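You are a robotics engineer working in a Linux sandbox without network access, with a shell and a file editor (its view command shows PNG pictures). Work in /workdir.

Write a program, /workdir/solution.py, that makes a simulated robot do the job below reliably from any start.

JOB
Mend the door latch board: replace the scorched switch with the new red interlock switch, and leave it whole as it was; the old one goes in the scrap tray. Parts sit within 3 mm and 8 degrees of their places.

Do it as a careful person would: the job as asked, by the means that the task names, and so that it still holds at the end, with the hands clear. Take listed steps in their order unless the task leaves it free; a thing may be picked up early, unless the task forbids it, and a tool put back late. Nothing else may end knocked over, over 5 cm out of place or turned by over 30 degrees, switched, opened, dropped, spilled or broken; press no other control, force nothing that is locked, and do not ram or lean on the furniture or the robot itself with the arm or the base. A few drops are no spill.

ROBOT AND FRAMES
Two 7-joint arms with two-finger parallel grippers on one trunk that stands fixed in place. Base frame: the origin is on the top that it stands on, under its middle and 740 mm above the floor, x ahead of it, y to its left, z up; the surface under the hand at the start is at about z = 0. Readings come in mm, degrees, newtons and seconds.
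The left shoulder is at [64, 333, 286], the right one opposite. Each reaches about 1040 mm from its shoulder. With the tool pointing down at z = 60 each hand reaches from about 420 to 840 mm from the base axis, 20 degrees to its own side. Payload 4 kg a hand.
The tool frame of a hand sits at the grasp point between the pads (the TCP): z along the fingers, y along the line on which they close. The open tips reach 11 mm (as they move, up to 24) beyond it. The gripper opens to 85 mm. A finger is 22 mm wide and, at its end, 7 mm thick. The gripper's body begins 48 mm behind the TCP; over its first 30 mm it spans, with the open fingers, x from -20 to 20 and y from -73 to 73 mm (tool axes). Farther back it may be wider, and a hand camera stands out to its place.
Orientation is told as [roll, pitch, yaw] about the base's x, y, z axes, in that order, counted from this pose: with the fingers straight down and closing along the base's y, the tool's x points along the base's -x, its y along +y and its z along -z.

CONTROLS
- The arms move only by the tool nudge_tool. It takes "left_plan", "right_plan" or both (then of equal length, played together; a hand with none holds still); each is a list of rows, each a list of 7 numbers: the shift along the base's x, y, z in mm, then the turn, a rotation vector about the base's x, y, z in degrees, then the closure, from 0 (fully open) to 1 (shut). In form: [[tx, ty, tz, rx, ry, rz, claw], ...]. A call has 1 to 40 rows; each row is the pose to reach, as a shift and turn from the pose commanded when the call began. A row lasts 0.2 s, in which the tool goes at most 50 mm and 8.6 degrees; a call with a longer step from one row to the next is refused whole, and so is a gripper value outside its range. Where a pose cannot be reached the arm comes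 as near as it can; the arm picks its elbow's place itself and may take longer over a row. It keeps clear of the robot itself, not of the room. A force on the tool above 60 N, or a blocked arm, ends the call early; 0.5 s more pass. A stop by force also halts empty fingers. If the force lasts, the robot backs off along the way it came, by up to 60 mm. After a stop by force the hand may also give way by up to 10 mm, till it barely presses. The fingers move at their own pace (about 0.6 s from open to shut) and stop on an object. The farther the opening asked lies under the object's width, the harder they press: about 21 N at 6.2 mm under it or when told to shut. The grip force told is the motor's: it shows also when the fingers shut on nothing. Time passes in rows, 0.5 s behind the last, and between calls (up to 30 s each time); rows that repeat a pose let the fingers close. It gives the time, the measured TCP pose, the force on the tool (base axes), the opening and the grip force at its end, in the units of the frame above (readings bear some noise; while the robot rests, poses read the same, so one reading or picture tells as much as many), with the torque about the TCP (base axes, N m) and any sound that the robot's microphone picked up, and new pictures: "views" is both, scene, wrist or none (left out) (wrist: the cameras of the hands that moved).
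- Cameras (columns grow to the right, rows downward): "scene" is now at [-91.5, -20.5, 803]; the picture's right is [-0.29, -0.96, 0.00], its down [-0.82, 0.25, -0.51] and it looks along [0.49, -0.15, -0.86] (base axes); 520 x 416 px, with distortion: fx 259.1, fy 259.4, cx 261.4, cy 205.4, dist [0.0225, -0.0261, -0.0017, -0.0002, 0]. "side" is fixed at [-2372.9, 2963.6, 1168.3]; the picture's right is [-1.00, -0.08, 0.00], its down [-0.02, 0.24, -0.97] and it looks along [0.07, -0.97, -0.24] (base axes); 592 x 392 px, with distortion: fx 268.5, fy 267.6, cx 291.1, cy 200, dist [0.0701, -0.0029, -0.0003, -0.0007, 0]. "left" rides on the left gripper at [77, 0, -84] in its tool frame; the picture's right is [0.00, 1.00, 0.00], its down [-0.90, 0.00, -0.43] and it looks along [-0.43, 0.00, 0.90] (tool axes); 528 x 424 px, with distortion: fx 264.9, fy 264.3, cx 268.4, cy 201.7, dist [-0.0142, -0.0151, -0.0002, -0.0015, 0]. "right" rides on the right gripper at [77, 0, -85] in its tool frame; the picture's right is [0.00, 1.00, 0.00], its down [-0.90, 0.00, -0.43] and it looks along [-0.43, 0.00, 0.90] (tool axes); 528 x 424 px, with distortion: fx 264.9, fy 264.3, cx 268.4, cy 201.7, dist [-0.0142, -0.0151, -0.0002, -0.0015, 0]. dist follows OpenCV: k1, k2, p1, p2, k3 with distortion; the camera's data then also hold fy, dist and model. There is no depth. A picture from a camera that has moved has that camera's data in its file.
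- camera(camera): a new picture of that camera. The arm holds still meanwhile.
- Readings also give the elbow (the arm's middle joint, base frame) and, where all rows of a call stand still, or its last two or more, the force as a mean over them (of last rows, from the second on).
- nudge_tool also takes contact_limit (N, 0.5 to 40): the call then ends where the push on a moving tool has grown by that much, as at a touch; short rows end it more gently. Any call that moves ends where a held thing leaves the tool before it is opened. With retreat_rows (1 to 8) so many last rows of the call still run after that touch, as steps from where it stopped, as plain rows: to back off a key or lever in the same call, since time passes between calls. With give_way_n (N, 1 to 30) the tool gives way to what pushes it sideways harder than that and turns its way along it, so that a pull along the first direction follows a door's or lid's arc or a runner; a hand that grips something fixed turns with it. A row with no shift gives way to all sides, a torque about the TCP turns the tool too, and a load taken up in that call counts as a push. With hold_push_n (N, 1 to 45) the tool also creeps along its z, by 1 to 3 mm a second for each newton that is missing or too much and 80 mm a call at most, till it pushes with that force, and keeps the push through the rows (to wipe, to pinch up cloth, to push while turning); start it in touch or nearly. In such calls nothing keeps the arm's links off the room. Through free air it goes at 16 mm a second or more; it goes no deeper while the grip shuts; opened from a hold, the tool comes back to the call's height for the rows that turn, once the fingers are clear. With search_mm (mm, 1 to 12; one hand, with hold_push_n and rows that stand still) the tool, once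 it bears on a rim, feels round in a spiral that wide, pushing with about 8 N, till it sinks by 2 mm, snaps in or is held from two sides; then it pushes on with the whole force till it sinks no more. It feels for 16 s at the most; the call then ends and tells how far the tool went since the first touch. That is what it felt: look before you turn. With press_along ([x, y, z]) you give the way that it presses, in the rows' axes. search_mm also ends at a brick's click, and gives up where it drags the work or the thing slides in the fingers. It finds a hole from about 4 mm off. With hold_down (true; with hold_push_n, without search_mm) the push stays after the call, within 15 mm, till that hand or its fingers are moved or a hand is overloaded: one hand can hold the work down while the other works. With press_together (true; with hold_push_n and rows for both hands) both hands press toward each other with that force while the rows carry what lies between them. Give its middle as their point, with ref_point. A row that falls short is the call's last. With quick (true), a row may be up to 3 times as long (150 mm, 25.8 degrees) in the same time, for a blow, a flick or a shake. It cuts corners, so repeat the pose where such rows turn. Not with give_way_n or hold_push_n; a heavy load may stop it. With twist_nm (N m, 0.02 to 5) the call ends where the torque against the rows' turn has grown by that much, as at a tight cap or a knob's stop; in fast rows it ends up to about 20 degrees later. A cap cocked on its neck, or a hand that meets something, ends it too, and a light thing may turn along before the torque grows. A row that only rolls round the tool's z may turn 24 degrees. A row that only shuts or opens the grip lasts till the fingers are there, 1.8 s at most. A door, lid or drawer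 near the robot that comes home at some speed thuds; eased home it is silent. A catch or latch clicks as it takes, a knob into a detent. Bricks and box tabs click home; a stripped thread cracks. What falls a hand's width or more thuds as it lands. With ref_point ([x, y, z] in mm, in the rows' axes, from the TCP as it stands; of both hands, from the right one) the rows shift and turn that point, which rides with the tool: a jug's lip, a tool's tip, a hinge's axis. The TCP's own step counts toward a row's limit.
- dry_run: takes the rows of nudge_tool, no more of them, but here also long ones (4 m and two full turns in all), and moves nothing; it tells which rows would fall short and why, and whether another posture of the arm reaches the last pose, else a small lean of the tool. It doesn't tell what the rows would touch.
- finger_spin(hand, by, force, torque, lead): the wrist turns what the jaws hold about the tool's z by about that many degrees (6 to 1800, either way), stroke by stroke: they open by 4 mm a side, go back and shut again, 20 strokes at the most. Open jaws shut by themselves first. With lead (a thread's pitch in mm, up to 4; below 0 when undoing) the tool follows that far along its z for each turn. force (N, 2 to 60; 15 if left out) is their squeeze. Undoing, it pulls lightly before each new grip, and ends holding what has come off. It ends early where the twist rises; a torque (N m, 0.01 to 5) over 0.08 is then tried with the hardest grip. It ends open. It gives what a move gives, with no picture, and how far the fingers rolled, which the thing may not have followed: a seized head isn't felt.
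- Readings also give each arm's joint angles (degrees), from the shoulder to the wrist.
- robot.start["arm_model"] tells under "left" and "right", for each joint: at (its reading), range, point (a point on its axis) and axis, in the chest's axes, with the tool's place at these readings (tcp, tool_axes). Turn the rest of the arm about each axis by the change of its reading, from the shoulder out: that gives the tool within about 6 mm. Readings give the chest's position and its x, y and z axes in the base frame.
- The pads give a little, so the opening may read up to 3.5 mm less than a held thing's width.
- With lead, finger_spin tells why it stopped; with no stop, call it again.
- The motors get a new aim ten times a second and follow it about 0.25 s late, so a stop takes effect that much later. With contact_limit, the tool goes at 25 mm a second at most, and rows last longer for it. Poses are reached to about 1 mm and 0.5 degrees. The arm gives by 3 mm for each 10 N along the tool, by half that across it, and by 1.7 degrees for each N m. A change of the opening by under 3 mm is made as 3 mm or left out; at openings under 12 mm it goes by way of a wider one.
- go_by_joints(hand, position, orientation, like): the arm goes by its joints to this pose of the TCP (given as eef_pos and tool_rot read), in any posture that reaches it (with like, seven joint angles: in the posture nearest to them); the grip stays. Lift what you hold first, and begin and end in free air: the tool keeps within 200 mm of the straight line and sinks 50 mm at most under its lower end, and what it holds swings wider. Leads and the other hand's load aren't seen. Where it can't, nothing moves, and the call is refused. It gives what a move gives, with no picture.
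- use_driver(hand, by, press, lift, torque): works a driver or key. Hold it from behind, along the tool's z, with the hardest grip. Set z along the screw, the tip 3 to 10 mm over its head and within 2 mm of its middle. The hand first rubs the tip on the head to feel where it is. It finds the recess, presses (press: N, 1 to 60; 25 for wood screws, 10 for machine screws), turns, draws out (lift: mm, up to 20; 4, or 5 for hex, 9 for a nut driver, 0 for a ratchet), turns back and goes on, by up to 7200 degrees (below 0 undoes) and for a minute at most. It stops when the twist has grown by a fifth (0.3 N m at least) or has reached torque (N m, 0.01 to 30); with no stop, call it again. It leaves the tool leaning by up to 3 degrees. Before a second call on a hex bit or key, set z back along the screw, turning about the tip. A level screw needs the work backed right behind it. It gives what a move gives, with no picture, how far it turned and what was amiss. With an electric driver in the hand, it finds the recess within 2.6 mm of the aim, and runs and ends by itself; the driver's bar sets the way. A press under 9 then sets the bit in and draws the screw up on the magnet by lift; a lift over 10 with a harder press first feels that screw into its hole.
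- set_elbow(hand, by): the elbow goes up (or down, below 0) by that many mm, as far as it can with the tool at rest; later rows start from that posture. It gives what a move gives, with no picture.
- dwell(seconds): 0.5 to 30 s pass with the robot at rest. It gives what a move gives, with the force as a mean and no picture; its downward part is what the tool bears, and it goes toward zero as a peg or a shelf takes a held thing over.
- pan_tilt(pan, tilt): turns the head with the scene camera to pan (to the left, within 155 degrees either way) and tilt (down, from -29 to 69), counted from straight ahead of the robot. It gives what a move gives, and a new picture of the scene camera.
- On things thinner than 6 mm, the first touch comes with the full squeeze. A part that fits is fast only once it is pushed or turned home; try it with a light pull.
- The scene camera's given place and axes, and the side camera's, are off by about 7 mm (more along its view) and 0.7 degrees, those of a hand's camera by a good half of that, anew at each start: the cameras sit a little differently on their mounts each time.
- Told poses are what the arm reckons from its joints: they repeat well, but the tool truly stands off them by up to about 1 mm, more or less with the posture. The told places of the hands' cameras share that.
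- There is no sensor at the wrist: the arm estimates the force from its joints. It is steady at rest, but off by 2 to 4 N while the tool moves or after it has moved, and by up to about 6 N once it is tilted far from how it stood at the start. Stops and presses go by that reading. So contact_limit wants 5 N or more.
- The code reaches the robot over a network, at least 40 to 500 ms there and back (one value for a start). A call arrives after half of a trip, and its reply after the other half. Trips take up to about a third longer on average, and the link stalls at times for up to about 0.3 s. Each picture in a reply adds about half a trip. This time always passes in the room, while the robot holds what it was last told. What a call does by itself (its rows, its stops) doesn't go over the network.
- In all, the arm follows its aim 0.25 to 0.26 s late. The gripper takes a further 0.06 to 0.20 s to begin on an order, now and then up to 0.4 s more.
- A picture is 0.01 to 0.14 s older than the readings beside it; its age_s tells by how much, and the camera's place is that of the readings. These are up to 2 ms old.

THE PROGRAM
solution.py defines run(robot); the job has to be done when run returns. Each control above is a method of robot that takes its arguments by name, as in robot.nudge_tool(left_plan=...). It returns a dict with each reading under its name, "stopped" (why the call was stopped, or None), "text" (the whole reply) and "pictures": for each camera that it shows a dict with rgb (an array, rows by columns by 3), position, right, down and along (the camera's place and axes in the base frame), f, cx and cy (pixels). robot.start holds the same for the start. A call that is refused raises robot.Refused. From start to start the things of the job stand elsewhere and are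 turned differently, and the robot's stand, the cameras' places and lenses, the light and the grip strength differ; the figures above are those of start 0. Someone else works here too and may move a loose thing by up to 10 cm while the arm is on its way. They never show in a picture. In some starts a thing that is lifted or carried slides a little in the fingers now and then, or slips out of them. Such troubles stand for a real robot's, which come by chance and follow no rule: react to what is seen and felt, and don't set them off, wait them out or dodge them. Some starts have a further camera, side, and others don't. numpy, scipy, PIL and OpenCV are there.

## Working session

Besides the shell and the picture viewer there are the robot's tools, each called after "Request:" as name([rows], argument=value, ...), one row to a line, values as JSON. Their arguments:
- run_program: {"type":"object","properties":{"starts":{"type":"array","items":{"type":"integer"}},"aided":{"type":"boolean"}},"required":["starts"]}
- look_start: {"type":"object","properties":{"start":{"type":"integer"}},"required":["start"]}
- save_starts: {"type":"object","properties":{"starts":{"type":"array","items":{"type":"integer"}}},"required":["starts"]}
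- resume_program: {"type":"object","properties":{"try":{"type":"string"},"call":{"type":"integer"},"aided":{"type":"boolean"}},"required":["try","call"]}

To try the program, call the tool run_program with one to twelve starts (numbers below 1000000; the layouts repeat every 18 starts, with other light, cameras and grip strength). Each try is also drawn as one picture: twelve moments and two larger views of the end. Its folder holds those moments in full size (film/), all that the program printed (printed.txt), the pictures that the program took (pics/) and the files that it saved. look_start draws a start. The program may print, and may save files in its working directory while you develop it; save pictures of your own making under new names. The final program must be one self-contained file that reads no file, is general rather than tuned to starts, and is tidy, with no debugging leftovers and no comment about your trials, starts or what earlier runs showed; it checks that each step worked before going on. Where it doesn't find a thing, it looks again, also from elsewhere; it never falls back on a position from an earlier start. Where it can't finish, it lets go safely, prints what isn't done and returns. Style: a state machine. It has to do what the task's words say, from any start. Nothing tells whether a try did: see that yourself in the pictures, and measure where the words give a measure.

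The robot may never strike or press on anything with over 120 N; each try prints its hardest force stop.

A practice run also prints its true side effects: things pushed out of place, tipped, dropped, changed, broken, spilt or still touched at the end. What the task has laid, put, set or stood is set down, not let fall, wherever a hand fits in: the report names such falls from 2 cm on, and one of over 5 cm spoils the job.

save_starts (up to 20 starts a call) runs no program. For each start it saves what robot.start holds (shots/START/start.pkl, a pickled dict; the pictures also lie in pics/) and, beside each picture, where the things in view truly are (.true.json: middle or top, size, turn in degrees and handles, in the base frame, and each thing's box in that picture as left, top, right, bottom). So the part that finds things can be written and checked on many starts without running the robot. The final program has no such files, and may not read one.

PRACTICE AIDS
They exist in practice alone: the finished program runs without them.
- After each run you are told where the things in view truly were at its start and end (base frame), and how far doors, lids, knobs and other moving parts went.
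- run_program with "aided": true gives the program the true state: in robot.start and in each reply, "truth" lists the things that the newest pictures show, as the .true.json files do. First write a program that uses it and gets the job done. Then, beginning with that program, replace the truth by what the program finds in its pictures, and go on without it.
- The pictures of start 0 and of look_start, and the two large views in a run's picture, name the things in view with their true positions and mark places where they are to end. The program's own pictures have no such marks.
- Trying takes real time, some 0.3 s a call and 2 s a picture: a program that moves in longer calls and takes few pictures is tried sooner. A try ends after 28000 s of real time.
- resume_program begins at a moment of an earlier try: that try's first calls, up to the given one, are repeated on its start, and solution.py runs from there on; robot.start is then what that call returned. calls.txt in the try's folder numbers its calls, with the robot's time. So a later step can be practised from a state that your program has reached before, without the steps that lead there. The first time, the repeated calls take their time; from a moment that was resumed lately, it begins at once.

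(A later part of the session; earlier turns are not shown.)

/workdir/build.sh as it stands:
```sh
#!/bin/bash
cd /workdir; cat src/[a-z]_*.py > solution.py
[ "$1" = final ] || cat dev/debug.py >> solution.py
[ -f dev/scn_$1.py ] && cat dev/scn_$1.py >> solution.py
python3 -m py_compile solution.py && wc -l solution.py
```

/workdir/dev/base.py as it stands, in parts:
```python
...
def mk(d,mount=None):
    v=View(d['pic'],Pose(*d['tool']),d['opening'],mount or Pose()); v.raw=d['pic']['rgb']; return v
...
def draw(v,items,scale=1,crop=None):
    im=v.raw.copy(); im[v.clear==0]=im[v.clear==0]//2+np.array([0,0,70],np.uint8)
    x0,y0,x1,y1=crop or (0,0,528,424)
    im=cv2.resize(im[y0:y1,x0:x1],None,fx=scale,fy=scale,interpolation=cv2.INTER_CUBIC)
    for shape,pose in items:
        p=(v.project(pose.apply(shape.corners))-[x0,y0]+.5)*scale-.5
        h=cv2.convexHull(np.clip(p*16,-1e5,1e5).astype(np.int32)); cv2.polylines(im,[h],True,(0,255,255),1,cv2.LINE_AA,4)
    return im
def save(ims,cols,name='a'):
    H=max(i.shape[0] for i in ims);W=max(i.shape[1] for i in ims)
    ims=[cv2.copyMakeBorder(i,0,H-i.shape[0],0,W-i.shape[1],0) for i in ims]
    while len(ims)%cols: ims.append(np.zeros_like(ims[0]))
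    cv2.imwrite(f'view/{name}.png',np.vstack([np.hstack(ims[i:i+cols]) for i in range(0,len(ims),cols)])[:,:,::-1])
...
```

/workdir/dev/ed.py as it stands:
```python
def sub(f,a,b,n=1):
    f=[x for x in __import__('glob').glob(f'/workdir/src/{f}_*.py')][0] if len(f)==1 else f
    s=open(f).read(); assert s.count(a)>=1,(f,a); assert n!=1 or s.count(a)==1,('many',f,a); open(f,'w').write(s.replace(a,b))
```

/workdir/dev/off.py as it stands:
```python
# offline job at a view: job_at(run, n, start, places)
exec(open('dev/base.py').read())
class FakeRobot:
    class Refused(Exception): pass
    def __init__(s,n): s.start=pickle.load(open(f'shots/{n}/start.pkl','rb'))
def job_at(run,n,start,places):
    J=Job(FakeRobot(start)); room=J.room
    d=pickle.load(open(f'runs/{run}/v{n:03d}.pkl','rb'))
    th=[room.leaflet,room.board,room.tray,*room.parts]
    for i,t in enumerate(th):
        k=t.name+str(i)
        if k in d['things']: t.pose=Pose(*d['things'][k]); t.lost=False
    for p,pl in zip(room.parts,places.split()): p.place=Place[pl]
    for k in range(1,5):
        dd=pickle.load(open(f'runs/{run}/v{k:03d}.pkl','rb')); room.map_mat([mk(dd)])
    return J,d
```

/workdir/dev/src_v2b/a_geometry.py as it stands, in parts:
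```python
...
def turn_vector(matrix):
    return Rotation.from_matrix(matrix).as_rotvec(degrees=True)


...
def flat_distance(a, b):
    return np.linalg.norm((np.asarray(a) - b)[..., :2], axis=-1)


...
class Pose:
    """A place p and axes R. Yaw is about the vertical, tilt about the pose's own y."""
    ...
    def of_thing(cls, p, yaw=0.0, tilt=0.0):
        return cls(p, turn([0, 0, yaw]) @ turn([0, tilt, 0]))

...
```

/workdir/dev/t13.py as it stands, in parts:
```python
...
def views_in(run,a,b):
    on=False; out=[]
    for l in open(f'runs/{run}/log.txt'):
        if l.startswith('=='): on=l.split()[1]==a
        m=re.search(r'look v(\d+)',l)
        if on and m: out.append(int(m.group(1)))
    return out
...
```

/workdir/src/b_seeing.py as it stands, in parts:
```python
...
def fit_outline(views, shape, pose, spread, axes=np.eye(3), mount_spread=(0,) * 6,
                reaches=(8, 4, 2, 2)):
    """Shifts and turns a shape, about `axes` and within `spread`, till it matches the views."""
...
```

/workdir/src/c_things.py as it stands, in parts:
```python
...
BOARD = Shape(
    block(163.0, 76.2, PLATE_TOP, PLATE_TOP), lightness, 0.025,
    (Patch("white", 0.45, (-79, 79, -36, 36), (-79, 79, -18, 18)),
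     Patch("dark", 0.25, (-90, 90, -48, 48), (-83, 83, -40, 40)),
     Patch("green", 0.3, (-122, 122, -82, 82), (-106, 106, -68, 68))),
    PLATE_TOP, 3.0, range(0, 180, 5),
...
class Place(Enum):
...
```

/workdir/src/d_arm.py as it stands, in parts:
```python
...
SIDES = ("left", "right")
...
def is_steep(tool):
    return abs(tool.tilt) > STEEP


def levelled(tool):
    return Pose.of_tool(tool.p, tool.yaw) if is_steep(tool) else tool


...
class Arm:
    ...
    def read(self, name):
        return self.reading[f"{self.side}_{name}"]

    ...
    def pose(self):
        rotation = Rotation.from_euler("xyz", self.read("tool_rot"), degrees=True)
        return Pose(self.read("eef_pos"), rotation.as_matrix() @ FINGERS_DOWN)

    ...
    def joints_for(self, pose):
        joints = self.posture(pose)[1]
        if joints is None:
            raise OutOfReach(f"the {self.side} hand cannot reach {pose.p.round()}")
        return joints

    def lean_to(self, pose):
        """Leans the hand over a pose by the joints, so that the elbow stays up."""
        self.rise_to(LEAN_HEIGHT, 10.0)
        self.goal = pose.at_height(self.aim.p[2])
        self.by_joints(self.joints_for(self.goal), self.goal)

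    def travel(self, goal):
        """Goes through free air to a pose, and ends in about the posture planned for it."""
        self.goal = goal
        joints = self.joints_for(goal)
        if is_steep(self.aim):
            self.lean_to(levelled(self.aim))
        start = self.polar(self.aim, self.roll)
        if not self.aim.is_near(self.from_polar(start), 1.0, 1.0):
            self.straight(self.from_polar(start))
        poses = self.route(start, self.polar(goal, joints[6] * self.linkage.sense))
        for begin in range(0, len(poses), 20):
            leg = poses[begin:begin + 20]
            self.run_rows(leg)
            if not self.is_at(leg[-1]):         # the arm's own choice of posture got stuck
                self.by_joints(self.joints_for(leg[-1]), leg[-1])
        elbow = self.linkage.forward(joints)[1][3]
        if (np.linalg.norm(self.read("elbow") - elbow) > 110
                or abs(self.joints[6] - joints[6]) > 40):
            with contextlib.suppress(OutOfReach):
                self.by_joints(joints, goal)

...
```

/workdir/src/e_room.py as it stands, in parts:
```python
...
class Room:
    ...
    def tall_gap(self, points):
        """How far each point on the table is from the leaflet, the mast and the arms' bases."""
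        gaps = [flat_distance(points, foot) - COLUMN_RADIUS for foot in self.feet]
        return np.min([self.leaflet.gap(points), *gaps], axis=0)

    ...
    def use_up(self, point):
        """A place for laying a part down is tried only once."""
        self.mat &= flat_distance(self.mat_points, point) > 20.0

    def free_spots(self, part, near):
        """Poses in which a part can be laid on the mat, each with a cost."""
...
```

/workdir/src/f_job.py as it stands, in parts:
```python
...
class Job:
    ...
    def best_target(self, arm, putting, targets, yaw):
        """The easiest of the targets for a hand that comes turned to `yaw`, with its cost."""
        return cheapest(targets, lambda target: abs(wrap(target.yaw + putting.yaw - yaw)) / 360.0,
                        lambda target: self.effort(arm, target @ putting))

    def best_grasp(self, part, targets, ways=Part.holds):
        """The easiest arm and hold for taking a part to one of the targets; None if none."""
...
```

```bash
cd /workdir; cat > /tmp/e.py <<'EOF'
exec(open('dev/ed.py').read())
sub('d','''        self.goal = goal
        joints = self.joints_for(goal)
        if is_steep(self.aim):
            self.lean_to(levelled(self.aim))
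''','''        if is_steep(self.aim):
            self.lean_to(levelled(self.aim))
        self.goal = goal
        joints = self.joints_for(goal)
''')
EOF
python3 /tmp/e.py; cat > /tmp/t.py <<'EOF'
exec(open('dev/off.py').read())
for s in list(range(31,43))+[45,47]:
    run=f'031_start{s}' if s<43 else f'035_start{s}'
    J,d=job_at(run,9,s%18,'BOARD BOARD BOARD LOOSE BOARD'); room=J.room
    side=[l for l in open(f'runs/{run}/log.txt') if 'look v009' in l][0].split()[2]
    J.arm=J.arms[SIDES.index(side)]
    out=[]
    for part in (*room.caps,room.bar):
        spots=room.free_spots(part,part.centre)
        arm,hold=J.best_grasp(part,spots)
        t=J.best_target(arm,hold.putting,spots,(part.pose@hold.taking).yaw)[1]
        out.append(f"{arm.side[0]} {t.p[:2].round()} carry {flat_distance(t.p,part.centre):.0f} tall {room.tall_gap(t.p[None])[0]:.0f}")
        part.pose,part.place=t,Place.LOOSE; room.use_up(t.p); J.arm=arm
    print(s%18,' | '.join(out))
EOF
time python3 /tmp/t.py
```

```text
13 r [202. 155.] carry 228 tall 168 | r [231. 231.] carry 200 tall 139 | r [247. -97.] carry 341 tall 171
14 l [ 168. -153.] carry 215 tall 149 | l [143. -89.] carry 100 tall 111 | l [  65. -141.] carry 216 tall 97
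15 l [ 139. -135.] carry 215 tall 136 | l [ 275. -310.] carry 243 tall 153 | l [307. 137.] carry 161 tall 82
16 r [197. 166.] carry 108 tall 155 | r [248. -71.] carry 108 tall 159 | r [ 383. -272.] carry 358 tall 196
17 r [173. 157.] carry 82 tall 148 | r [284. 111.] carry 165 tall 117 | r [279. 314.] carry 306 tall 161
0 l [ 236. -190.] carry 80 tall 166 | l [ 320. -305.] carry 134 tall 203 | l [ 238. -318.] carry 172 tall 120
1 r [114. 146.] carry 152 tall 128 | r [197. -17.] carry 100 tall 138 | r [ 346. -155.] carry 323 tall 202
2 r [178. 133.] carry 102 tall 164 | r [182. -71.] carry 72 tall 138 | r [ 90. 151.] carry 189 tall 118
3 l [ 169. -148.] carry 100 tall 154 | l [ 292. -257.] carry 100 tall 185 | l [180. -13.] carry 170 tall 123
4 l [ 277. -225.] carry 126 tall 184 | l [ 453. -290.] carry 89 tall 132 | l [ 225. -137.] carry 215 tall 185
5 r [115. 145.] carry 126 tall 127 | r [219. -26.] carry 82 tall 159 | r [ 397. -240.] carry 402 tall 182
6 r [176. 120.] carry 100 tall 155 | r [259. -75.] carry 108 tall 128 | r [108. 173.] carry 189 tall 106
9 r [131. 144.] carry 117 tall 137 | r [194.  76.] carry 100 tall 150 | r [272. 330.] carry 146 tall 127
11 r [284. 261.] carry 80 tall 176 | r [278. -34.] carry 80 tall 200 | r [161. 133.] carry 122 tall 151
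real	1m14.384s
user	1m12.808s
sys	0m0.775s
```

```bash
cd /workdir; ./build.sh
```

```text
1912 solution.py
```

Request:
run_program(starts=[55,56,57,58,59,60,61,62,63,64,65,66], aided=false)

```text
start 55: the program ran to its end; ended at 530 s after 245 calls; force stops 0; side effects: none; picture: runs/036_start55/film.png
truly, at the start (base frame, mm): latch board middle [227.0, 143.0, 24.0], turned -115.0 degrees; grey monitor switch middle [246.0, 176.0, 24.0], turned -115.0 degrees; red interlock switch middle [99.0, 27.0, 5.0], turned 154.0 degrees; blue sensing switch middle [213.0, 103.0, 24.0], turned -115.0 degrees; keeper bar middle [227.0, 143.0, 34.0], turned -115.0 degrees; retainer cap middle [255.0, 205.0, 47.0], turned -115.0 degrees; retainer cap middle [198.0, 81.0, 47.0], turned -115.0 degrees; scorched switch middle [230.0, 140.0, 24.0], turned -115.0 degrees; scrap top [187.0, -135.0, 4.0], turned -90.0 degrees; leaflet middle [428.0, 249.0, 133.0], turned -91.0 degrees; scrap tray middle [187.0, -135.0, 12.0], turned -90.0 degrees
truly, at the end (base frame, mm): latch board middle [227.0, 143.0, 24.0], turned -115.0 degrees; grey monitor switch middle [246.0, 176.0, 24.0], turned -115.0 degrees; red interlock switch middle [99.0, 27.0, 5.0], turned 154.0 degrees; blue sensing switch middle [213.0, 103.0, 24.0], turned -115.0 degrees; keeper bar middle [227.0, 142.0, 34.0], turned -115.0 degrees; retainer cap middle [119.0, 152.0, 8.0], turned -103.0 degrees; retainer cap middle [205.0, -9.0, 8.0], turned -103.0 degrees; scorched switch middle [230.0, 140.0, 24.0], turned -115.0 degrees; scrap top [187.0, -135.0, 4.0], turned -90.0 degrees; leaflet middle [428.0, 249.0, 133.0], turned -91.0 degrees; scrap tray middle [187.0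, -135.0, 12.0], turned -90.0 degrees
REMOVE_CAP: the latch board is not where it was
REMOVE_BAR: the fingers did not get hold of the keeper bar
EXAMINE: the keeper bar cannot be made out
EXAMINE: the keeper bar cannot be made out
EXAMINE: the keeper bar cannot be made out
EXAMINE: the keeper bar cannot be made out
SET_RIGHT: the keeper bar is not where it was
EXAMINE: the keeper bar cannot be made out
EXAMINE: the keeper bar cannot be made out
SET_RIGHT: the keeper bar is not where it was
EXAMINE: the keeper bar cannot be made out
SET_RIGHT: the keeper bar is not where it was
EXAMINE: the keeper bar cannot be made out
EXAMINE: the keeper bar cannot be made out
EXAMINE: the keeper bar cannot be made out
Not done: the retainer cap is not on the board; the retainer cap is not on the board; the keeper bar is not on the board; the red interlock switch is not on the board; the scorched switch is not in the scrap tray

start 56: the program ran to its end; ended at 356 s after 211 calls; force stops 0; side effects: none; picture: runs/036_start56/film.png
truly, at the start (base frame, mm): latch board middle [251.0, 51.0, 24.0], turned -114.0 degrees; grey monitor switch middle [270.0, 85.0, 24.0], turned -114.0 degrees; keeper bar middle [251.0, 51.0, 34.0], turned -114.0 degrees; retainer cap middle [278.0, 113.0, 47.0], turned -114.0 degrees; scorched switch middle [254.0, 48.0, 24.0], turned -114.0 degrees; scrap top [237.0, -185.0, 4.0], turned -90.0 degrees; leaflet middle [477.0, 53.0, 133.0], turned -81.0 degrees; scrap tray middle [237.0, -185.0, 12.0], turned -90.0 degrees
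truly, at the end (base frame, mm): latch board middle [251.0, 51.0, 24.0], turned -114.0 degrees; grey monitor switch middle [270.0, 85.0, 24.0], turned -114.0 degrees; red interlock switch middle [254.0, 48.0, 24.0], turned -114.0 degrees; blue sensing switch middle [238.0, 12.0, 24.0], turned -114.0 degrees; keeper bar middle [250.0, 51.0, 34.0], turned -114.0 degrees; retainer cap middle [278.0, 113.0, 47.0], turned -113.0 degrees; retainer cap middle [223.0, -11.0, 47.0], turned -115.0 degrees; scorched switch middle [244.0, -190.0, 9.0], turned -118.0 degrees; scrap top [237.0, -185.0, 4.0], turned -90.0 degrees; leaflet middle [477.0, 53.0, 133.0], turned -81.0 degrees; scrap tray middle [237.0, -185.0, 12.0], turned -90.0 degrees
FIT_BAR: the hand is not over the keeper bar
The latch board is mended.

start 57: the program ran to its end; ended at 402 s after 186 calls; force stops 0; side effects: none; picture: runs/036_start57/film.png
truly, at the start (base frame, mm): latch board middle [301.0, -131.0, 24.0], turned -41.0 degrees; grey monitor switch middle [274.0, -103.0, 24.0], turned -41.0 degrees; red interlock switch middle [192.0, -304.0, 5.0], turned -149.0 degrees; blue sensing switch middle [335.0, -155.0, 24.0], turned -41.0 degrees; keeper bar middle [301.0, -131.0, 34.0], turned -41.0 degrees; retainer cap middle [249.0, -87.0, 47.0], turned -41.0 degrees; retainer cap middle [352.0, -176.0, 47.0], turned -41.0 degrees; scorched switch middle [305.0, -129.0, 24.0], turned -41.0 degrees; scrap top [440.0, -317.0, 4.0], turned -45.0 degrees; leaflet middle [490.0, -5.0, 133.0], turned -53.0 degrees; scrap tray middle [440.0, -317.0, 12.0], turned -45.0 degrees
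truly, at the end (base frame, mm): latch board middle [301.0, -131.0, 24.0], turned -41.0 degrees; grey monitor switch middle [274.0, -103.0, 24.0], turned -41.0 degrees; red interlock switch middle [304.0, -129.0, 24.0], turned -41.0 degrees; blue sensing switch middle [335.0, -155.0, 24.0], turned -41.0 degrees; keeper bar middle [300.0, -132.0, 34.0], turned -41.0 degrees; retainer cap middle [249.0, -87.0, 47.0], turned -41.0 degrees; retainer cap middle [352.0, -176.0, 47.0], turned -40.0 degrees; scorched switch middle [440.0, -312.0, 9.0], turned 15.0 degrees; scrap top [440.0, -317.0, 4.0], turned -45.0 degrees; leaflet middle [490.0, -5.0, 133.0], turned -53.0 degrees; scrap tray middle [440.0, -317.0, 12.0], turned -45.0 degrees
The latch board is mended.

start 58: the program ran to its end; ended at 377 s after 193 calls; force stops 0; side effects: none; picture: runs/036_start58/film.png
truly, at the start (base frame, mm): latch board middle [305.0, -338.0, 24.0], turned 7.0 degrees; grey monitor switch middle [266.0, -338.0, 24.0], turned 7.0 degrees; red interlock switch middle [371.0, -205.0, 5.0], turned 54.0 degrees; blue sensing switch middle [346.0, -329.0, 24.0], turned 7.0 degrees; keeper bar middle [305.0, -338.0, 34.0], turned 7.0 degrees; retainer cap middle [237.0, -345.0, 47.0], turned 7.0 degrees; retainer cap middle [373.0, -330.0, 47.0], turned 7.0 degrees; scorched switch middle [306.0, -333.0, 24.0], turned 7.0 degrees; scrap top [511.0, -387.0, 4.0], turned -45.0 degrees; leaflet middle [529.0, -47.0, 133.0], turned -45.0 degrees; scrap tray middle [511.0, -387.0, 12.0], turned -45.0 degrees
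truly, at the end (base frame, mm): latch board middle [305.0, -337.0, 24.0], turned 6.0 degrees; grey monitor switch middle [266.0, -338.0, 24.0], turned 6.0 degrees; red interlock switch middle [306.0, -333.0, 24.0], turned 6.0 degrees; blue sensing switch middle [345.0, -329.0, 24.0], turned 6.0 degrees; keeper bar middle [305.0, -338.0, 34.0], turned 6.0 degrees; retainer cap middle [237.0, -345.0, 47.0], turned 6.0 degrees; retainer cap middle [373.0, -330.0, 47.0], turned 6.0 degrees; scorched switch middle [515.0, -384.0, 9.0], turned 15.0 degrees; scrap top [511.0, -387.0, 4.0], turned -45.0 degrees; scrap tray middle [511.0, -387.0, 12.0], turned -45.0 degrees; leaflet middle [529.0, -47.0, 133.0], turned -45.0 degrees
The latch board is mended.

start 59: the program ran to its end; ended at 366 s after 196 calls; force stops 0; side effects: none; picture: runs/036_start59/film.png
truly, at the start (base frame, mm): latch board middle [217.0, 119.0, 24.0], turned -105.0 degrees; grey monitor switch middle [231.0, 156.0, 24.0], turned -105.0 degrees; red interlock switch middle [241.0, 350.0, 5.0], turned -170.0 degrees; blue sensing switch middle [211.0, 79.0, 24.0], turned -105.0 degrees; keeper bar middle [217.0, 119.0, 34.0], turned -105.0 degrees; retainer cap middle [235.0, 185.0, 47.0], turned -105.0 degrees; retainer cap middle [199.0, 54.0, 47.0], turned -105.0 degrees; scorched switch middle [221.0, 117.0, 24.0], turned -105.0 degrees; scrap top [187.0, -135.0, 4.0], turned -90.0 degrees; leaflet middle [442.0, 168.0, 133.0], turned -78.0 degrees; scrap tray middle [187.0, -135.0, 12.0], turned -90.0 degrees
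truly, at the end (base frame, mm): latch board middle [217.0, 119.0, 24.0], turned -105.0 degrees; grey monitor switch middle [232.0, 156.0, 24.0], turned -105.0 degrees; red interlock switch middle [221.0, 117.0, 24.0], turned -105.0 degrees; blue sensing switch middle [211.0, 78.0, 24.0], turned -105.0 degrees; keeper bar middle [217.0, 120.0, 34.0], turned -105.0 degrees; retainer cap middle [235.0, 185.0, 47.0], turned -105.0 degrees; retainer cap middle [200.0, 54.0, 47.0], turned -106.0 degrees; scorched switch middle [183.0, -139.0, 9.0], turned 150.0 degrees; scrap top [187.0, -135.0, 4.0], turned -90.0 degrees; leaflet middle [442.0, 168.0, 133.0], turned -78.0 degrees; scrap tray middle [187.0, -135.0, 12.0], turned -90.0 degrees
FIT_BAR: the keeper bar slipped out of the fingers
The latch board is mended.

start 60: the program ran to its end; ended at 285 s after 171 calls; force stops 0; side effects: none; picture: runs/036_start60/film.png
truly, at the start (base frame, mm): latch board middle [207.0, 11.0, 24.0], turned -135.0 degrees; grey monitor switch middle [237.0, 36.0, 24.0], turned -135.0 degrees; red interlock switch middle [234.0, 179.0, 5.0], turned -96.0 degrees; blue sensing switch middle [181.0, -21.0, 24.0], turned -135.0 degrees; keeper bar middle [207.0, 11.0, 34.0], turned -135.0 degrees; retainer cap middle [255.0, 59.0, 47.0], turned -135.0 degrees; retainer cap middle [159.0, -36.0, 47.0], turned -135.0 degrees; scrap top [237.0, -185.0, 4.0], turned -90.0 degrees; leaflet middle [472.0, 10.0, 133.0], turned -75.0 degrees; scrap tray middle [237.0, -185.0, 12.0], turned -90.0 degrees
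truly, at the end (base frame, mm): latch board middle [207.0, 11.0, 24.0], turned -135.0 degrees; grey monitor switch middle [237.0, 36.0, 24.0], turned -135.0 degrees; red interlock switch middle [209.0, 8.0, 24.0], turned -136.0 degrees; blue sensing switch middle [181.0, -21.0, 24.0], turned -135.0 degrees; keeper bar middle [207.0, 12.0, 34.0], turned -135.0 degrees; retainer cap middle [255.0, 59.0, 47.0], turned -133.0 degrees; retainer cap middle [159.0, -36.0, 47.0], turned -138.0 degrees; scrap tray middle [237.0, -185.0, 12.0], turned -90.0 degrees; leaflet middle [472.0, 10.0, 133.0], turned -75.0 degrees
The latch board is mended.

start 61: the program ran to its end; ended at 439 s after 220 calls; force stops 0; side effects: none; picture: runs/036_start61/film.png
truly, at the start (base frame, mm): latch board middle [365.0, -272.0, 24.0], turned -56.0 degrees; grey monitor switch middle [347.0, -237.0, 24.0], turned -56.0 degrees; red interlock switch middle [180.0, -230.0, 5.0], turned -8.0 degrees; blue sensing switch middle [392.0, -303.0, 24.0], turned -56.0 degrees; keeper bar middle [365.0, -272.0, 34.0], turned -56.0 degrees; retainer cap middle [327.0, -216.0, 47.0], turned -56.0 degrees; retainer cap middle [404.0, -328.0, 47.0], turned -56.0 degrees; scorched switch middle [369.0, -270.0, 24.0], turned -56.0 degrees; scrap top [511.0, -387.0, 4.0], turned -45.0 degrees; leaflet middle [481.0, -50.0, 133.0], turned -57.0 degrees; scrap tray middle [511.0, -387.0, 12.0], turned -45.0 degrees
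truly, at the end (base frame, mm): latch board middle [365.0, -272.0, 24.0], turned -56.0 degrees; grey monitor switch middle [347.0, -237.0, 24.0], turned -56.0 degrees; red interlock switch middle [369.0, -270.0, 24.0], turned -56.0 degrees; blue sensing switch middle [392.0, -303.0, 24.0], turned -56.0 degrees; keeper bar middle [365.0, -272.0, 34.0], turned -56.0 degrees; retainer cap middle [327.0, -216.0, 47.0], turned -103.0 degrees; retainer cap middle [404.0, -328.0, 47.0], turned -56.0 degrees; scorched switch middle [519.0, -382.0, 9.0], turned -45.0 degrees; scrap top [511.0, -387.0, 4.0], turned -45.0 degrees; leaflet middle [481.0, -50.0, 133.0], turned -57.0 degrees; scrap tray middle [511.0, -387.0, 12.0], turned -45.0 degrees
FIT_CAP: the retainer cap slipped out of the fingers
The latch board is mended.

start 62: the program ran to its end; ended at 348 s after 171 calls; force stops 0; side effects: none; picture: runs/036_start62/film.png
truly, at the start (base frame, mm): latch board middle [230.0, -23.0, 24.0], turned -76.0 degrees; grey monitor switch middle [225.0, 16.0, 24.0], turned -76.0 degrees; red interlock switch middle [256.0, 206.0, 5.0], turned 81.0 degrees; blue sensing switch middle [243.0, -62.0, 24.0], turned -76.0 degrees; keeper bar middle [230.0, -23.0, 34.0], turned -76.0 degrees; retainer cap middle [214.0, 44.0, 47.0], turned -76.0 degrees; retainer cap middle [246.0, -89.0, 47.0], turned -76.0 degrees; scorched switch middle [234.0, -23.0, 24.0], turned -76.0 degrees; scrap top [287.0, -235.0, 4.0], turned -90.0 degrees; leaflet middle [523.0, 63.0, 133.0], turned -86.0 degrees; scrap tray middle [287.0, -235.0, 12.0], turned -90.0 degrees
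truly, at the end (base frame, mm): latch board middle [230.0, -22.0, 24.0], turned -77.0 degrees; grey monitor switch middle [225.0, 16.0, 24.0], turned -77.0 degrees; red interlock switch middle [234.0, -23.0, 24.0], turned -77.0 degrees; blue sensing switch middle [243.0, -62.0, 24.0], turned -77.0 degrees; keeper bar middle [230.0, -23.0, 34.0], turned -76.0 degrees; retainer cap middle [214.0, 44.0, 47.0], turned -77.0 degrees; retainer cap middle [246.0, -89.0, 47.0], turned -76.0 degrees; scorched switch middle [290.0, -236.0, 9.0], turned -90.0 degrees; scrap top [287.0, -235.0, 4.0], turned -90.0 degrees; scrap tray middle [287.0, -235.0, 12.0], turned -90.0 degrees; leaflet middle [523.0, 63.0, 133.0], turned -86.0 degrees
The latch board is mended.

start 63: the program ran to its end; ended at 288 s after 169 calls; force stops 0; side effects: none; picture: runs/036_start63/film.png
truly, at the start (base frame, mm): latch board middle [232.0, 191.0, 24.0], turned -52.0 degrees; grey monitor switch middle [212.0, 224.0, 24.0], turned -52.0 degrees; red interlock switch middle [65.0, 176.0, 5.0], turned -77.0 degrees; blue sensing switch middle [260.0, 160.0, 24.0], turned -52.0 degrees; keeper bar middle [232.0, 190.0, 34.0], turned -52.0 degrees; retainer cap middle [190.0, 244.0, 47.0], turned -52.0 degrees; retainer cap middle [273.0, 137.0, 47.0], turned -52.0 degrees; scorched switch middle [236.0, 192.0, 24.0], turned -52.0 degrees; scrap top [187.0, -35.0, 4.0], turned -90.0 degrees; leaflet middle [491.0, 239.0, 133.0], turned -94.0 degrees; scrap tray middle [187.0, -35.0, 12.0], turned -90.0 degrees
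truly, at the end (base frame, mm): latch board middle [232.0, 191.0, 24.0], turned -52.0 degrees; grey monitor switch middle [212.0, 224.0, 24.0], turned -52.0 degrees; red interlock switch middle [236.0, 192.0, 24.0], turned -52.0 degrees; blue sensing switch middle [260.0, 160.0, 24.0], turned -52.0 degrees; keeper bar middle [232.0, 191.0, 34.0], turned -52.0 degrees; retainer cap middle [190.0, 244.0, 47.0], turned -54.0 degrees; retainer cap middle [273.0, 137.0, 47.0], turned -52.0 degrees; scorched switch middle [192.0, -33.0, 9.0], turned -60.0 degrees; scrap top [187.0, -35.0, 4.0], turned -90.0 degrees; leaflet middle [491.0, 239.0, 133.0], turned -94.0 degrees; scrap tray middle [187.0, -35.0, 12.0], turned -90.0 degrees
The latch board is mended.

start 64: the program ran to its end; ended at 334 s after 176 calls; force stops 0; side effects: none; picture: runs/036_start64/film.png
truly, at the start (base frame, mm): latch board middle [176.0, 13.0, 24.0], turned -56.0 degrees; red interlock switch middle [286.0, 343.0, 5.0], turned 18.0 degrees; keeper bar middle [176.0, 13.0, 34.0], turned -56.0 degrees; retainer cap middle [138.0, 69.0, 47.0], turned -56.0 degrees; retainer cap middle [214.0, -43.0, 47.0], turned -56.0 degrees; scrap top [287.0, -185.0, 4.0], turned -90.0 degrees; leaflet middle [497.0, 194.0, 133.0], turned -105.0 degrees; scrap tray middle [287.0, -185.0, 12.0], turned -90.0 degrees
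truly, at the end (base frame, mm): latch board middle [176.0, 13.0, 24.0], turned -56.0 degrees; grey monitor switch middle [158.0, 48.0, 24.0], turned -56.0 degrees; red interlock switch middle [180.0, 15.0, 24.0], turned -56.0 degrees; blue sensing switch middle [202.0, -19.0, 24.0], turned -56.0 degrees; keeper bar middle [175.0, 13.0, 34.0], turned -56.0 degrees; retainer cap middle [138.0, 69.0, 47.0], turned -56.0 degrees; retainer cap middle [214.0, -43.0, 47.0], turned -56.0 degrees; scorched switch middle [293.0, -183.0, 9.0], turned -60.0 degrees; scrap top [287.0, -185.0, 4.0], turned -90.0 degrees; scrap tray middle [287.0, -185.0, 12.0], turned -90.0 degrees; leaflet middle [497.0, 194.0, 133.0], turned -105.0 degrees
The latch board is mended.

start 65: the program ran to its end; ended at 326 s after 187 calls; force stops 0; side effects: none; picture: runs/036_start65/film.png
truly, at the start (base frame, mm): latch board middle [280.0, 114.0, 24.0], turned -93.0 degrees; grey monitor switch middle [286.0, 152.0, 24.0], turned -93.0 degrees; red interlock switch middle [176.0, -156.0, 5.0], turned 117.0 degrees; blue sensing switch middle [283.0, 72.0, 24.0], turned -93.0 degrees; keeper bar middle [280.0, 114.0, 34.0], turned -93.0 degrees; retainer cap middle [284.0, 181.0, 47.0], turned -93.0 degrees; retainer cap middle [277.0, 46.0, 47.0], turned -93.0 degrees; scorched switch middle [285.0, 112.0, 24.0], turned -93.0 degrees; scrap top [287.0, -235.0, 4.0], turned -90.0 degrees; leaflet middle [571.0, -21.0, 133.0], turned -93.0 degrees; scrap tray middle [287.0, -235.0, 12.0], turned -90.0 degrees
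truly, at the end (base frame, mm): latch board middle [280.0, 113.0, 24.0], turned -93.0 degrees; grey monitor switch middle [287.0, 152.0, 24.0], turned -93.0 degrees; red interlock switch middle [285.0, 112.0, 24.0], turned -92.0 degrees; blue sensing switch middle [283.0, 72.0, 24.0], turned -93.0 degrees; keeper bar middle [281.0, 113.0, 34.0], turned -93.0 degrees; retainer cap middle [284.0, 181.0, 47.0], turned -94.0 degrees; retainer cap middle [277.0, 46.0, 47.0], turned -91.0 degrees; scorched switch middle [300.0, -236.0, 9.0], turned -90.0 degrees; scrap top [287.0, -235.0, 4.0], turned -90.0 degrees; leaflet middle [571.0, -21.0, 133.0], turned -93.0 degrees; scrap tray middle [287.0, -235.0, 12.0], turned -90.0 degrees
The latch board is mended.

start 66: the program ran to its end; ended at 289 s after 169 calls; force stops 0; side effects: none; picture: runs/036_start66/film.png
truly, at the start (base frame, mm): latch board middle [185.0, 98.0, 24.0], turned -131.0 degrees; grey monitor switch middle [214.0, 125.0, 24.0], turned -131.0 degrees; red interlock switch middle [230.0, -58.0, 5.0], turned -152.0 degrees; keeper bar middle [185.0, 98.0, 34.0], turned -131.0 degrees; retainer cap middle [230.0, 149.0, 47.0], turned -131.0 degrees; retainer cap middle [140.0, 47.0, 47.0], turned -131.0 degrees; scrap top [237.0, -185.0, 4.0], turned -90.0 degrees; leaflet middle [497.0, 130.0, 133.0], turned -87.0 degrees; scrap tray middle [237.0, -185.0, 12.0], turned -90.0 degrees
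truly, at the end (base frame, mm): latch board middle [185.0, 98.0, 24.0], turned -131.0 degrees; grey monitor switch middle [214.0, 124.0, 24.0], turned -131.0 degrees; red interlock switch middle [188.0, 95.0, 24.0], turned -131.0 degrees; blue sensing switch middle [161.0, 64.0, 24.0], turned -131.0 degrees; keeper bar middle [186.0, 98.0, 34.0], turned -131.0 degrees; retainer cap middle [230.0, 149.0, 47.0], turned -133.0 degrees; retainer cap middle [141.0, 47.0, 47.0], turned -131.0 degrees; scorched switch middle [249.0, -187.0, 9.0], turned -89.0 degrees; scrap top [237.0, -185.0, 4.0], turned -90.0 degrees; leaflet middle [497.0, 130.0, 133.0], turned -87.0 degrees; scrap tray middle [237.0, -185.0, 12.0], turned -90.0 degrees
The latch board is mended.
```

```bash
cd /workdir; sed -n 14,125p runs/036_start55/log.txt | grep -v "n=4 d=\[0. 0. 0.\].*o=2[0-9]" | cut -c1-165
```

```text
  look v004 right [266.9 133.8 400.2] y111.1 t-0.1
    spot ['LEAFLET'] 0.74 [332.22 258.93   0.  ] y-93.0 t-0.0
    spot ['BOARD'] 0.79 [231.22 136.93   0.  ] y65.0 t-0.0
    spot ['BOARD'] 0.78 [216.22 139.93   0.  ] y65.0 t-0.0
    spot ['BOARD'] 0.75 [219.22 154.93   0.  ] y65.0 t-0.0
    spot ['BOARD'] 0.77 [234.22 151.93   0.  ] y65.0 t-0.0
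    spot ['TRAY'] 0.67 [ 198.22 -148.07    0.  ] y90.0 t-0.0
    spot ['TRAY'] 0.86 [ 174.22 -139.07    0.  ] y85.0 t-0.0
    spot ['TRAY'] 0.96 [ 180.22 -127.07    0.  ] y90.0 t-0.0
    spot ['TRAY'] 0.30 [207.22  91.93   0.  ] y155.0 t-0.0
    spot ['SWITCH'] 0.24 [106.72  31.93   0.  ] y50.0 t-0.0
    spot ['SWITCH'] 0.99 [88.72 24.43  0.  ] y150.0 t-0.0
    spot ['SWITCH'] 0.99 [93.22 40.93  0.  ] y150.0 t-0.0
    spot ['SWITCH'] 1.00 [111.22  36.43   0.  ] y150.0 t-0.0
== remove_cap t=27.7 cpu=12
  #14 nudge r n=7 d=[ -27.9   45.3 -270.1]  -> [239.4 179.5 129.2] [ -0.1   0.1 115. ] F=[-0.5 -0.5 -0.3] o=85.2 el=576  
  #15 go_by r n=1 d=[0 0 0]  -> [239.  179.7 130.2] [  0.1   0.2 115. ] F=[ 0.9 -0.8 -0.5] o=85.2 el=605  
  look v005 right [239.  179.7 130.2] y115.0 t0.2
  #17 nudge r n=12 d=[-29.  -80.2  -0.2]  -> [210.3  99.2 130. ] [  -0.2   -0.4 -155.2] F=[ 0.  -0.2  0.9] o=85.2 el=638  
  look v006 right [210.3  99.2 130. ] y-155.2 t-0.4
  #19 nudge r n=13 d=[13.2 -4.8  0. ]  -> [223.7  94.  129.8] [  0.    0.  -65.3] F=[-0.1 -0.9  0.5] o=85.2 el=611  
  #20 go_by r n=1 d=[0 0 0]  -> [223.1  94.3 130. ] [ -0.1  -0.1 -65. ] F=[-0.1 -2.8  0.5] o=85.2 el=646  
  look v007 right [223.1  94.3 130. ] y-65.0 t-0.1
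  #22 nudge r n=12 d=[29.4 80.   0. ]  -> [252.6 174.7 128.9] [ 0.   0.  24.7] F=[ 2.2 -1.7 -0.7] o=85.2 el=595  
  look v008 right [252.6 174.7 128.9] y24.7 t0.0
    spot ['BOARD'] 0.65 [234.22 148.93   0.  ] y65.0 t-0.0
    spot ['BOARD'] 0.63 [222.22 154.93   0.  ] y65.0 t-0.0
    spot ['BOARD'] 0.66 [219.22 139.93   0.  ] y65.0 t-0.0
    spot ['BOARD'] 0.67 [231.22 136.93   0.  ] y65.0 t-0.0
    fit BOARD [229.19 142.     0.  ] y-101.9 t-0.0 d=[-2.02  5.07  0.  ] dy=13.11 sup=0.60 mount [-7.06 -2.25  5.18] [  0.     5.8  -11.68]
  #24 nudge r n=9 d=[ -4.9  33.2 -29.7]  -> [248.  208.   99.7] [  0.    0.  -42.2] F=[-1.  -0.4  0. ] o=85.2 el=576  
  look v009 right [247.9 207.9 100. ] y-42.0 t0.1
    fit BOARD [229.22 145.63   0.  ] y-103.3 t-0.0 d=[0.03 3.62 0.  ] dy=-1.39 sup=0.38
    spot ['BOARD'] 0.40 [241.19 145.     0.  ] y80.0 t-0.0
    fit BOARD [229.22 145.63   0.  ] y-103.3 t-0.0 d=[0.03 3.62 0.  ] dy=-1.39 sup=0.38
!! the latch board is not where it was
== recover t=70.6 cpu=16
  #27 nudge r n=4 d=[0. 0. 0.]  -> [247.9 207.9  99.9] [  0.    0.1 -42. ] F=[-1.1 -0.4  0. ] o=32.5 el=576  
== search t=73.5 cpu=16
  #28 nudge r n=9 d=[-18.6 -65.8 130.1]  -> [229.2 141.3 230.3] [ 0.  -0.1 25.5] F=[ 0.1 -2.   0.1] o=32.5 el=644  
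  look v010 right [229.2 141.3 230.3] y25.5 t-0.1
    spot ['BOARD'] 0.76 [223.19 145.     0.  ] y80.0 t-0.0
== remove_cap t=76.5 cpu=17
  #30 nudge r n=20 d=[  6.6  42.  -78.8]  -> [235.9 183.9 151.8] [  -0.1    0.  -123.6] F=[ 0.2 -0.4  0.7] o=32.5 el=610  
  #31 nudge r n=13 d=[  3.6  27.4 -51.4]  -> [239.6 211.  100.5] [  0.1   0.1 139.8] F=[-0.2 -3.  -0.1] o=32.5 el=555  
  look v011 right [239.6 211.7  99.8] y139.9 t0.1
    fit BOARD [225.1 144.9   0. ] y-101.8 t-0.0 d=[ 1.91 -0.1   0.  ] dy=-1.75 sup=0.17
    spot ['BOARD'] 0.51 [238.19 142.     0.  ] y80.0 t-0.0
    fit BOARD [237.47 142.5    0.  ] y-101.8 t-0.0 d=[-0.72  0.5   0.  ] dy=-1.79 sup=0.85
  #34 nudge r n=1 d=[16.3 -3.2 -0. ]  -> [255.1 208.3  99.7] [  0.2   0.  138.4] F=[-0.9 -3.1  0.4] o=27.5 el=553  
  look v012 right [255.1 208.3  99.7] y138.4 t0.0
    fit BOARD [236.82 138.59   0.  ] y-101.8 t-0.0 d=[-0.65 -3.91  0.  ] dy=0.00 sup=0.87
  #36 nudge r n=1 d=[ -0.4  -4.  -12.5]  -> [255.3 204.6  87.6] [  0.1   0.  138.4] F=[ 1.2 -0.9  0.2] o=27.5 el=551  
  look v013 right [255.3 204.6  87.6] y138.4 t0.0
    fit BOARD [236.36 138.73   0.  ] y-101.8 t-0.0 d=[-0.47  0.14  0.  ] dy=0.00 sup=0.87
  #38 nudge r n=7 d=[ -0.5   0.  -20.1] {'contact_limit': 7.0} -> [255.4 204.2  67. ] [  0.1   0.1 138.4] F=[-1.7 -1.5  0.5] o=27.5 el=542  
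  #39 nudge r n=4 d=[0. 0. 0.]  -> [255.3 204.4  67.5] [  0.    0.1 138.4] F=[ 0.5 -0.5  0.6] o=18.0 el=542  
  #40 nudge r n=8 d=[ 0.  0. 14.] {'contact_limit': 35.0} -> [254.7 204.6  81.8] [  0.1   0.  138.4] F=[-0.3 -0.8  0.9] o=18.0 el=549  ['heard: pop']
  #41 nudge r n=2 d=[ 0.   0.  18.6]  -> [254.7 203.7 100.8] [  0.1   0.1 138.4] F=[-0.6 -2.3 -0.7] o=18.0 el=557  
  #42 nudge r n=4 d=[-134.7  -52.8   -0.2]  -> [120.5 151.4  99.9] [ -0.1   0.4 150.2] F=[ 0.7 -0.7 -1.5] o=18.0 el=605  
  look v014 right [120.5 151.4  99.9] y150.2 t0.4
  #44 nudge r n=5 d=[ -0.1  -0.  -42.5]  -> [119.6 150.6  57.4] [ -0.2   0.1 150.1] F=[-0.5 -0.7  1. ] o=18.0 el=587  
  #45 nudge r n=19 d=[  0.1   0.2 -37. ] {'contact_limit': 7.0} -> [119.9 151.5  27.9] [ -0.2   0.1 150.1] F=[ 0.2 -0.7  0.8] o=18.0 el=572 stopped in row 18 (right 
  #47 nudge r n=8 d=[ 0.   0.  72.1]  -> [120.4 151.5 100.5] [ -0.3   0.  150.2] F=[-0.4  0.5 -1. ] o=29.5 el=607  
  look v015 right [120.4 151.5 100.5] y150.2 t-0.0
    fit CAP [118.33 150.81   0.  ] y-90.0 t0.0 d=[-0.94 -0.53  0.  ] dy=0.00 sup=0.82
== remove_cap t=117.3 cpu=20
  #49 nudge r n=11 d=[106.8 -80.3  -0.2]  -> [227.5  71.   99.5] [   0.4    0.  -131.5] F=[ 0.9 -0.2  0.4] o=29.5 el=641  
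  look v016 right [227.4  71.   99.7] y-131.7 t0.0
    fit BOARD [229.52 137.58   0.  ] y-102.1 t-0.0 d=[-6.83 -1.15  0.  ] dy=-0.28 sup=0.16
    spot ['BOARD'] 0.48 [209.36 141.73   0.  ] y80.0 t-0.0
    fit BOARD [208.78 141.93   0.  ] y-102.1 t-0.0 d=[-0.57  0.2   0.  ] dy=-2.11 sup=1.00
  #52 nudge r n=1 d=[-28.2   3.4   0.2]  -> [198.8  74.5  99.6] [  -0.1   -0.1 -132.2] F=[ 0.3 -1.1  1.6] o=26.8 el=644  
  look v017 right [198.8  74.5  99.6] y-132.2 t-0.1
    fit BOARD [209.11 148.47   0.  ] y-102.0 t-0.0 d=[0.33 6.54 0.  ] dy=0.10 sup=0.94
  #54 nudge r n=1 d=[  0.5   6.5 -12.5]  -> [199.6  81.4  87.8] [   0.1   -0.1 -132.2] F=[-0.9 -0.7 -1. ] o=26.8 el=636  
  look v018 right [199.6  81.4  87.8] y-132.2 t-0.1
    fit BOARD [210.42 148.26   0.  ] y-102.0 t-0.0 d=[ 1.31 -0.21  0.  ] dy=-0.02 sup=0.94
  #56 nudge r n=7 d=[  1.2  -0.3 -20.1] {'contact_limit': 7.0} -> [200.   81.2  67.1] [   0.1   -0.1 -132.2] F=[-1.  -1.4 -0.9] o=26.8 el=626  
  #57 nudge r n=4 d=[0. 0. 0.]  -> [199.5  81.7  67.8] [   0.    -0.1 -132.1] F=[-2.1  0.5 -0.8] o=18.0 el=627  
  #58 nudge r n=8 d=[ 0.  0. 14.] {'contact_limit': 35.0} -> [200.6  80.6  81.5] [   0.1   -0.1 -132.2] F=[-0.7 -2.   0.7] o=18.0 el=634  ['heard: pop']
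  #59 nudge r n=2 d=[ 0.   0.  18.5]  -> [200.2  81.3 100.4] [   0.1    0.  -132.2] F=[-0.1 -1.7 -0.2] o=18.0 el=641  
  #60 nudge r n=3 d=[  5.3 -89.3  -0.1]  -> [205.5  -8.4 100.4] [   0.2    0.  -120.1] F=[ 0.9 -0.6  0.4] o=18.0 el=668  
  look v019 right [205.5  -8.4 100.4] y-120.1 t0.0
  #62 nudge r n=5 d=[  0.    0.1 -42.3]  -> [205.7  -8.5  56.9] [   0.1   -0.1 -120.2] F=[-1.4 -0.4  0.5] o=18.0 el=648  
  #63 nudge r n=19 d=[ -0.    0.1 -36.7] {'contact_limit': 7.0} -> [206.2  -7.6  27.9] [  -0.1    0.  -120.2] F=[-0.4 -1.1  0.3] o=18.0 el=631 stopped in row 19 (rig
  #65 nudge r n=8 d=[ 0.   0.  72.1]  -> [205.5  -8.7 100.4] [  -0.1    0.1 -120.2] F=[ 0.2 -1.7 -0.2] o=29.5 el=669  
  look v020 right [205.5  -8.7 100.4] y-120.2 t0.1
    fit CAP [207.3   -8.83   0.  ] y-90.0 t0.0 d=[-0.21 -0.6   0.  ] dy=0.00 sup=0.87
== remove_bar t=150.6 cpu=21
  #67 nudge r n=4 d=[  8.8 155.2  -0.1]  -> [214.5 146.9 100.1] [   0.1   -0.2 -101.8] F=[ 0.  -1.1  0.3] o=29.5 el=614  
  look v021 right [214.6 147.  100.2] y-101.8 t-0.2
    fit BOARD [210.67 150.77   0.  ] y-101.7 t-0.0 d=[0.25 2.52 0.  ] dy=0.32 sup=0.25
    spot ['BOARD'] 0.49 [228.42 145.26   0.  ] y80.0 t-0.0
    fit BOARD [225.24 147.83   0.  ] y-101.9 t-0.0 d=[-3.18  2.58  0.  ] dy=-1.88 sup=0.93
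  #70 nudge r n=1 d=[ 15.   -0.2 -24.6]  -> [228.8 147.1  75.7] [   0.1   -0.3 -101.8] F=[-0.2 -2.1 -0.5] o=25.5 el=601  
  look v022 right [228.8 147.1  75.7] y-101.8 t-0.3
    fit BOARD [225.62 145.     0.  ] y-101.9 t-0.0 d=[ 0.37 -2.84  0.  ] dy=-0.05 sup=0.89
  #72 nudge r n=7 d=[  0.6  -2.9 -20.1] {'contact_limit': 7.0} -> [229.8 143.5  54.7] [  -0.1    0.1 -101.8] F=[ 0.1 -2.5  0. ] o=25.5 el=593  
!! the fingers did not get hold of the keeper bar
== recover t=164.7 cpu=23
  #75 nudge r n=5 d=[ 0.   0.  44.5]  -> [230.3 143.5 100.1] [  -0.3    0.2 -102.1] F=[-1.  -0.5  0.4] o=24.5 el=614  
== search t=168.8 cpu=23
  #76 nudge r n=17 d=[  0.3   0.2 130. ]  -> [230.4 144.2 230. ] [ 0.4 -0.3 25.5] F=[ 0.1 -1.9 -1.8] o=24.5 el=638  
```

```bash
cd /workdir; grep -h "fit BOARD.*mount" runs/0[23]*/log.txt | sed 's/.*sup=//; s/mount//; s/[][]/ /g' | python3 -c "
import sys,numpy as np
a=np.array([[float(x) for x in l.split()] for l in sys.stdin]); np.set_printoptions(precision=2,suppress=True,linewidth=200)
print(len(a)); print(a[a[:,0].argsort()[:8]]); b=a[np.abs(a[:,4:]).max(1)<3]; print(np.abs(b).max(0), b.std(0))"
cat > /tmp/t.py <<'EOF'
exec(open('dev/base.py').read())
ds=[pickle.load(open(f'runs/036_start55/v{k:03d}.pkl','rb')) for k in range(5,9)]
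vs=[mk(d) for d in ds]
p=Pose.of_thing([231.22,136.93,0],65+180)
for R in [(20,),(20,12),(20,12,6),(20,12,6,3,2,2)]:
    f=fit_outline(vs,BOARD,p,(10,10,0,0,0,5),mount_spread=(4,4,7,.4,.4,.4),reaches=R); print(f.pose.p,f.pose.yaw,f.mount.p,turn_vector(f.mount.R),f.support)
save([draw(v,[(BOARD,p)],.7) for v in vs],4)
EOF
python3 /tmp/t.py
```

```text
114
[[  0.6   -7.06  -2.25   5.18   0.     5.8  -11.68]
 [  0.89   1.17   0.17   8.76  -0.02   0.18   0.09]
 [  0.89   1.62   1.97   2.94  -0.03  -0.23   0.34]
 [  0.89  -3.56   0.56   1.94   0.14  -0.    -0.  ]
 [  0.89  -0.96   5.51   7.75  -0.13   0.51   0.32]
 [  0.89   0.79   6.12   8.46   0.01   0.13  -0.04]
 [  0.89  -5.87   3.03  10.2    0.17  -0.17   0.25]
 [  0.9    3.    -2.01  -2.06  -0.01   0.04   0.79]]
[ 0.99  5.87  7.49 13.66  0.61  0.6   1.28] [0.03 2.37 2.44 5.21 0.25 0.24 0.33]
[228.74 142.03   0.  ] -103.55731620116454 [-8.43  0.16  4.75] [ 0.5   5.84 -9.88] 0.4531645569620253
[229.01 142.15   0.  ] -102.92042777091477 [-10.09   0.98   6.53] [  0.81   6.45 -10.26] 0.5458064516129032
[229.14 142.08   0.  ] -102.04570713313274 [-8.08 -1.64  5.52] [  0.14   6.07 -11.4 ] 0.6152849740932642
[229.18 142.     0.  ] -101.88157175802972 [-7.01 -2.24  5.18] [  0.01   5.8  -11.68] 0.5989650711513583
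```

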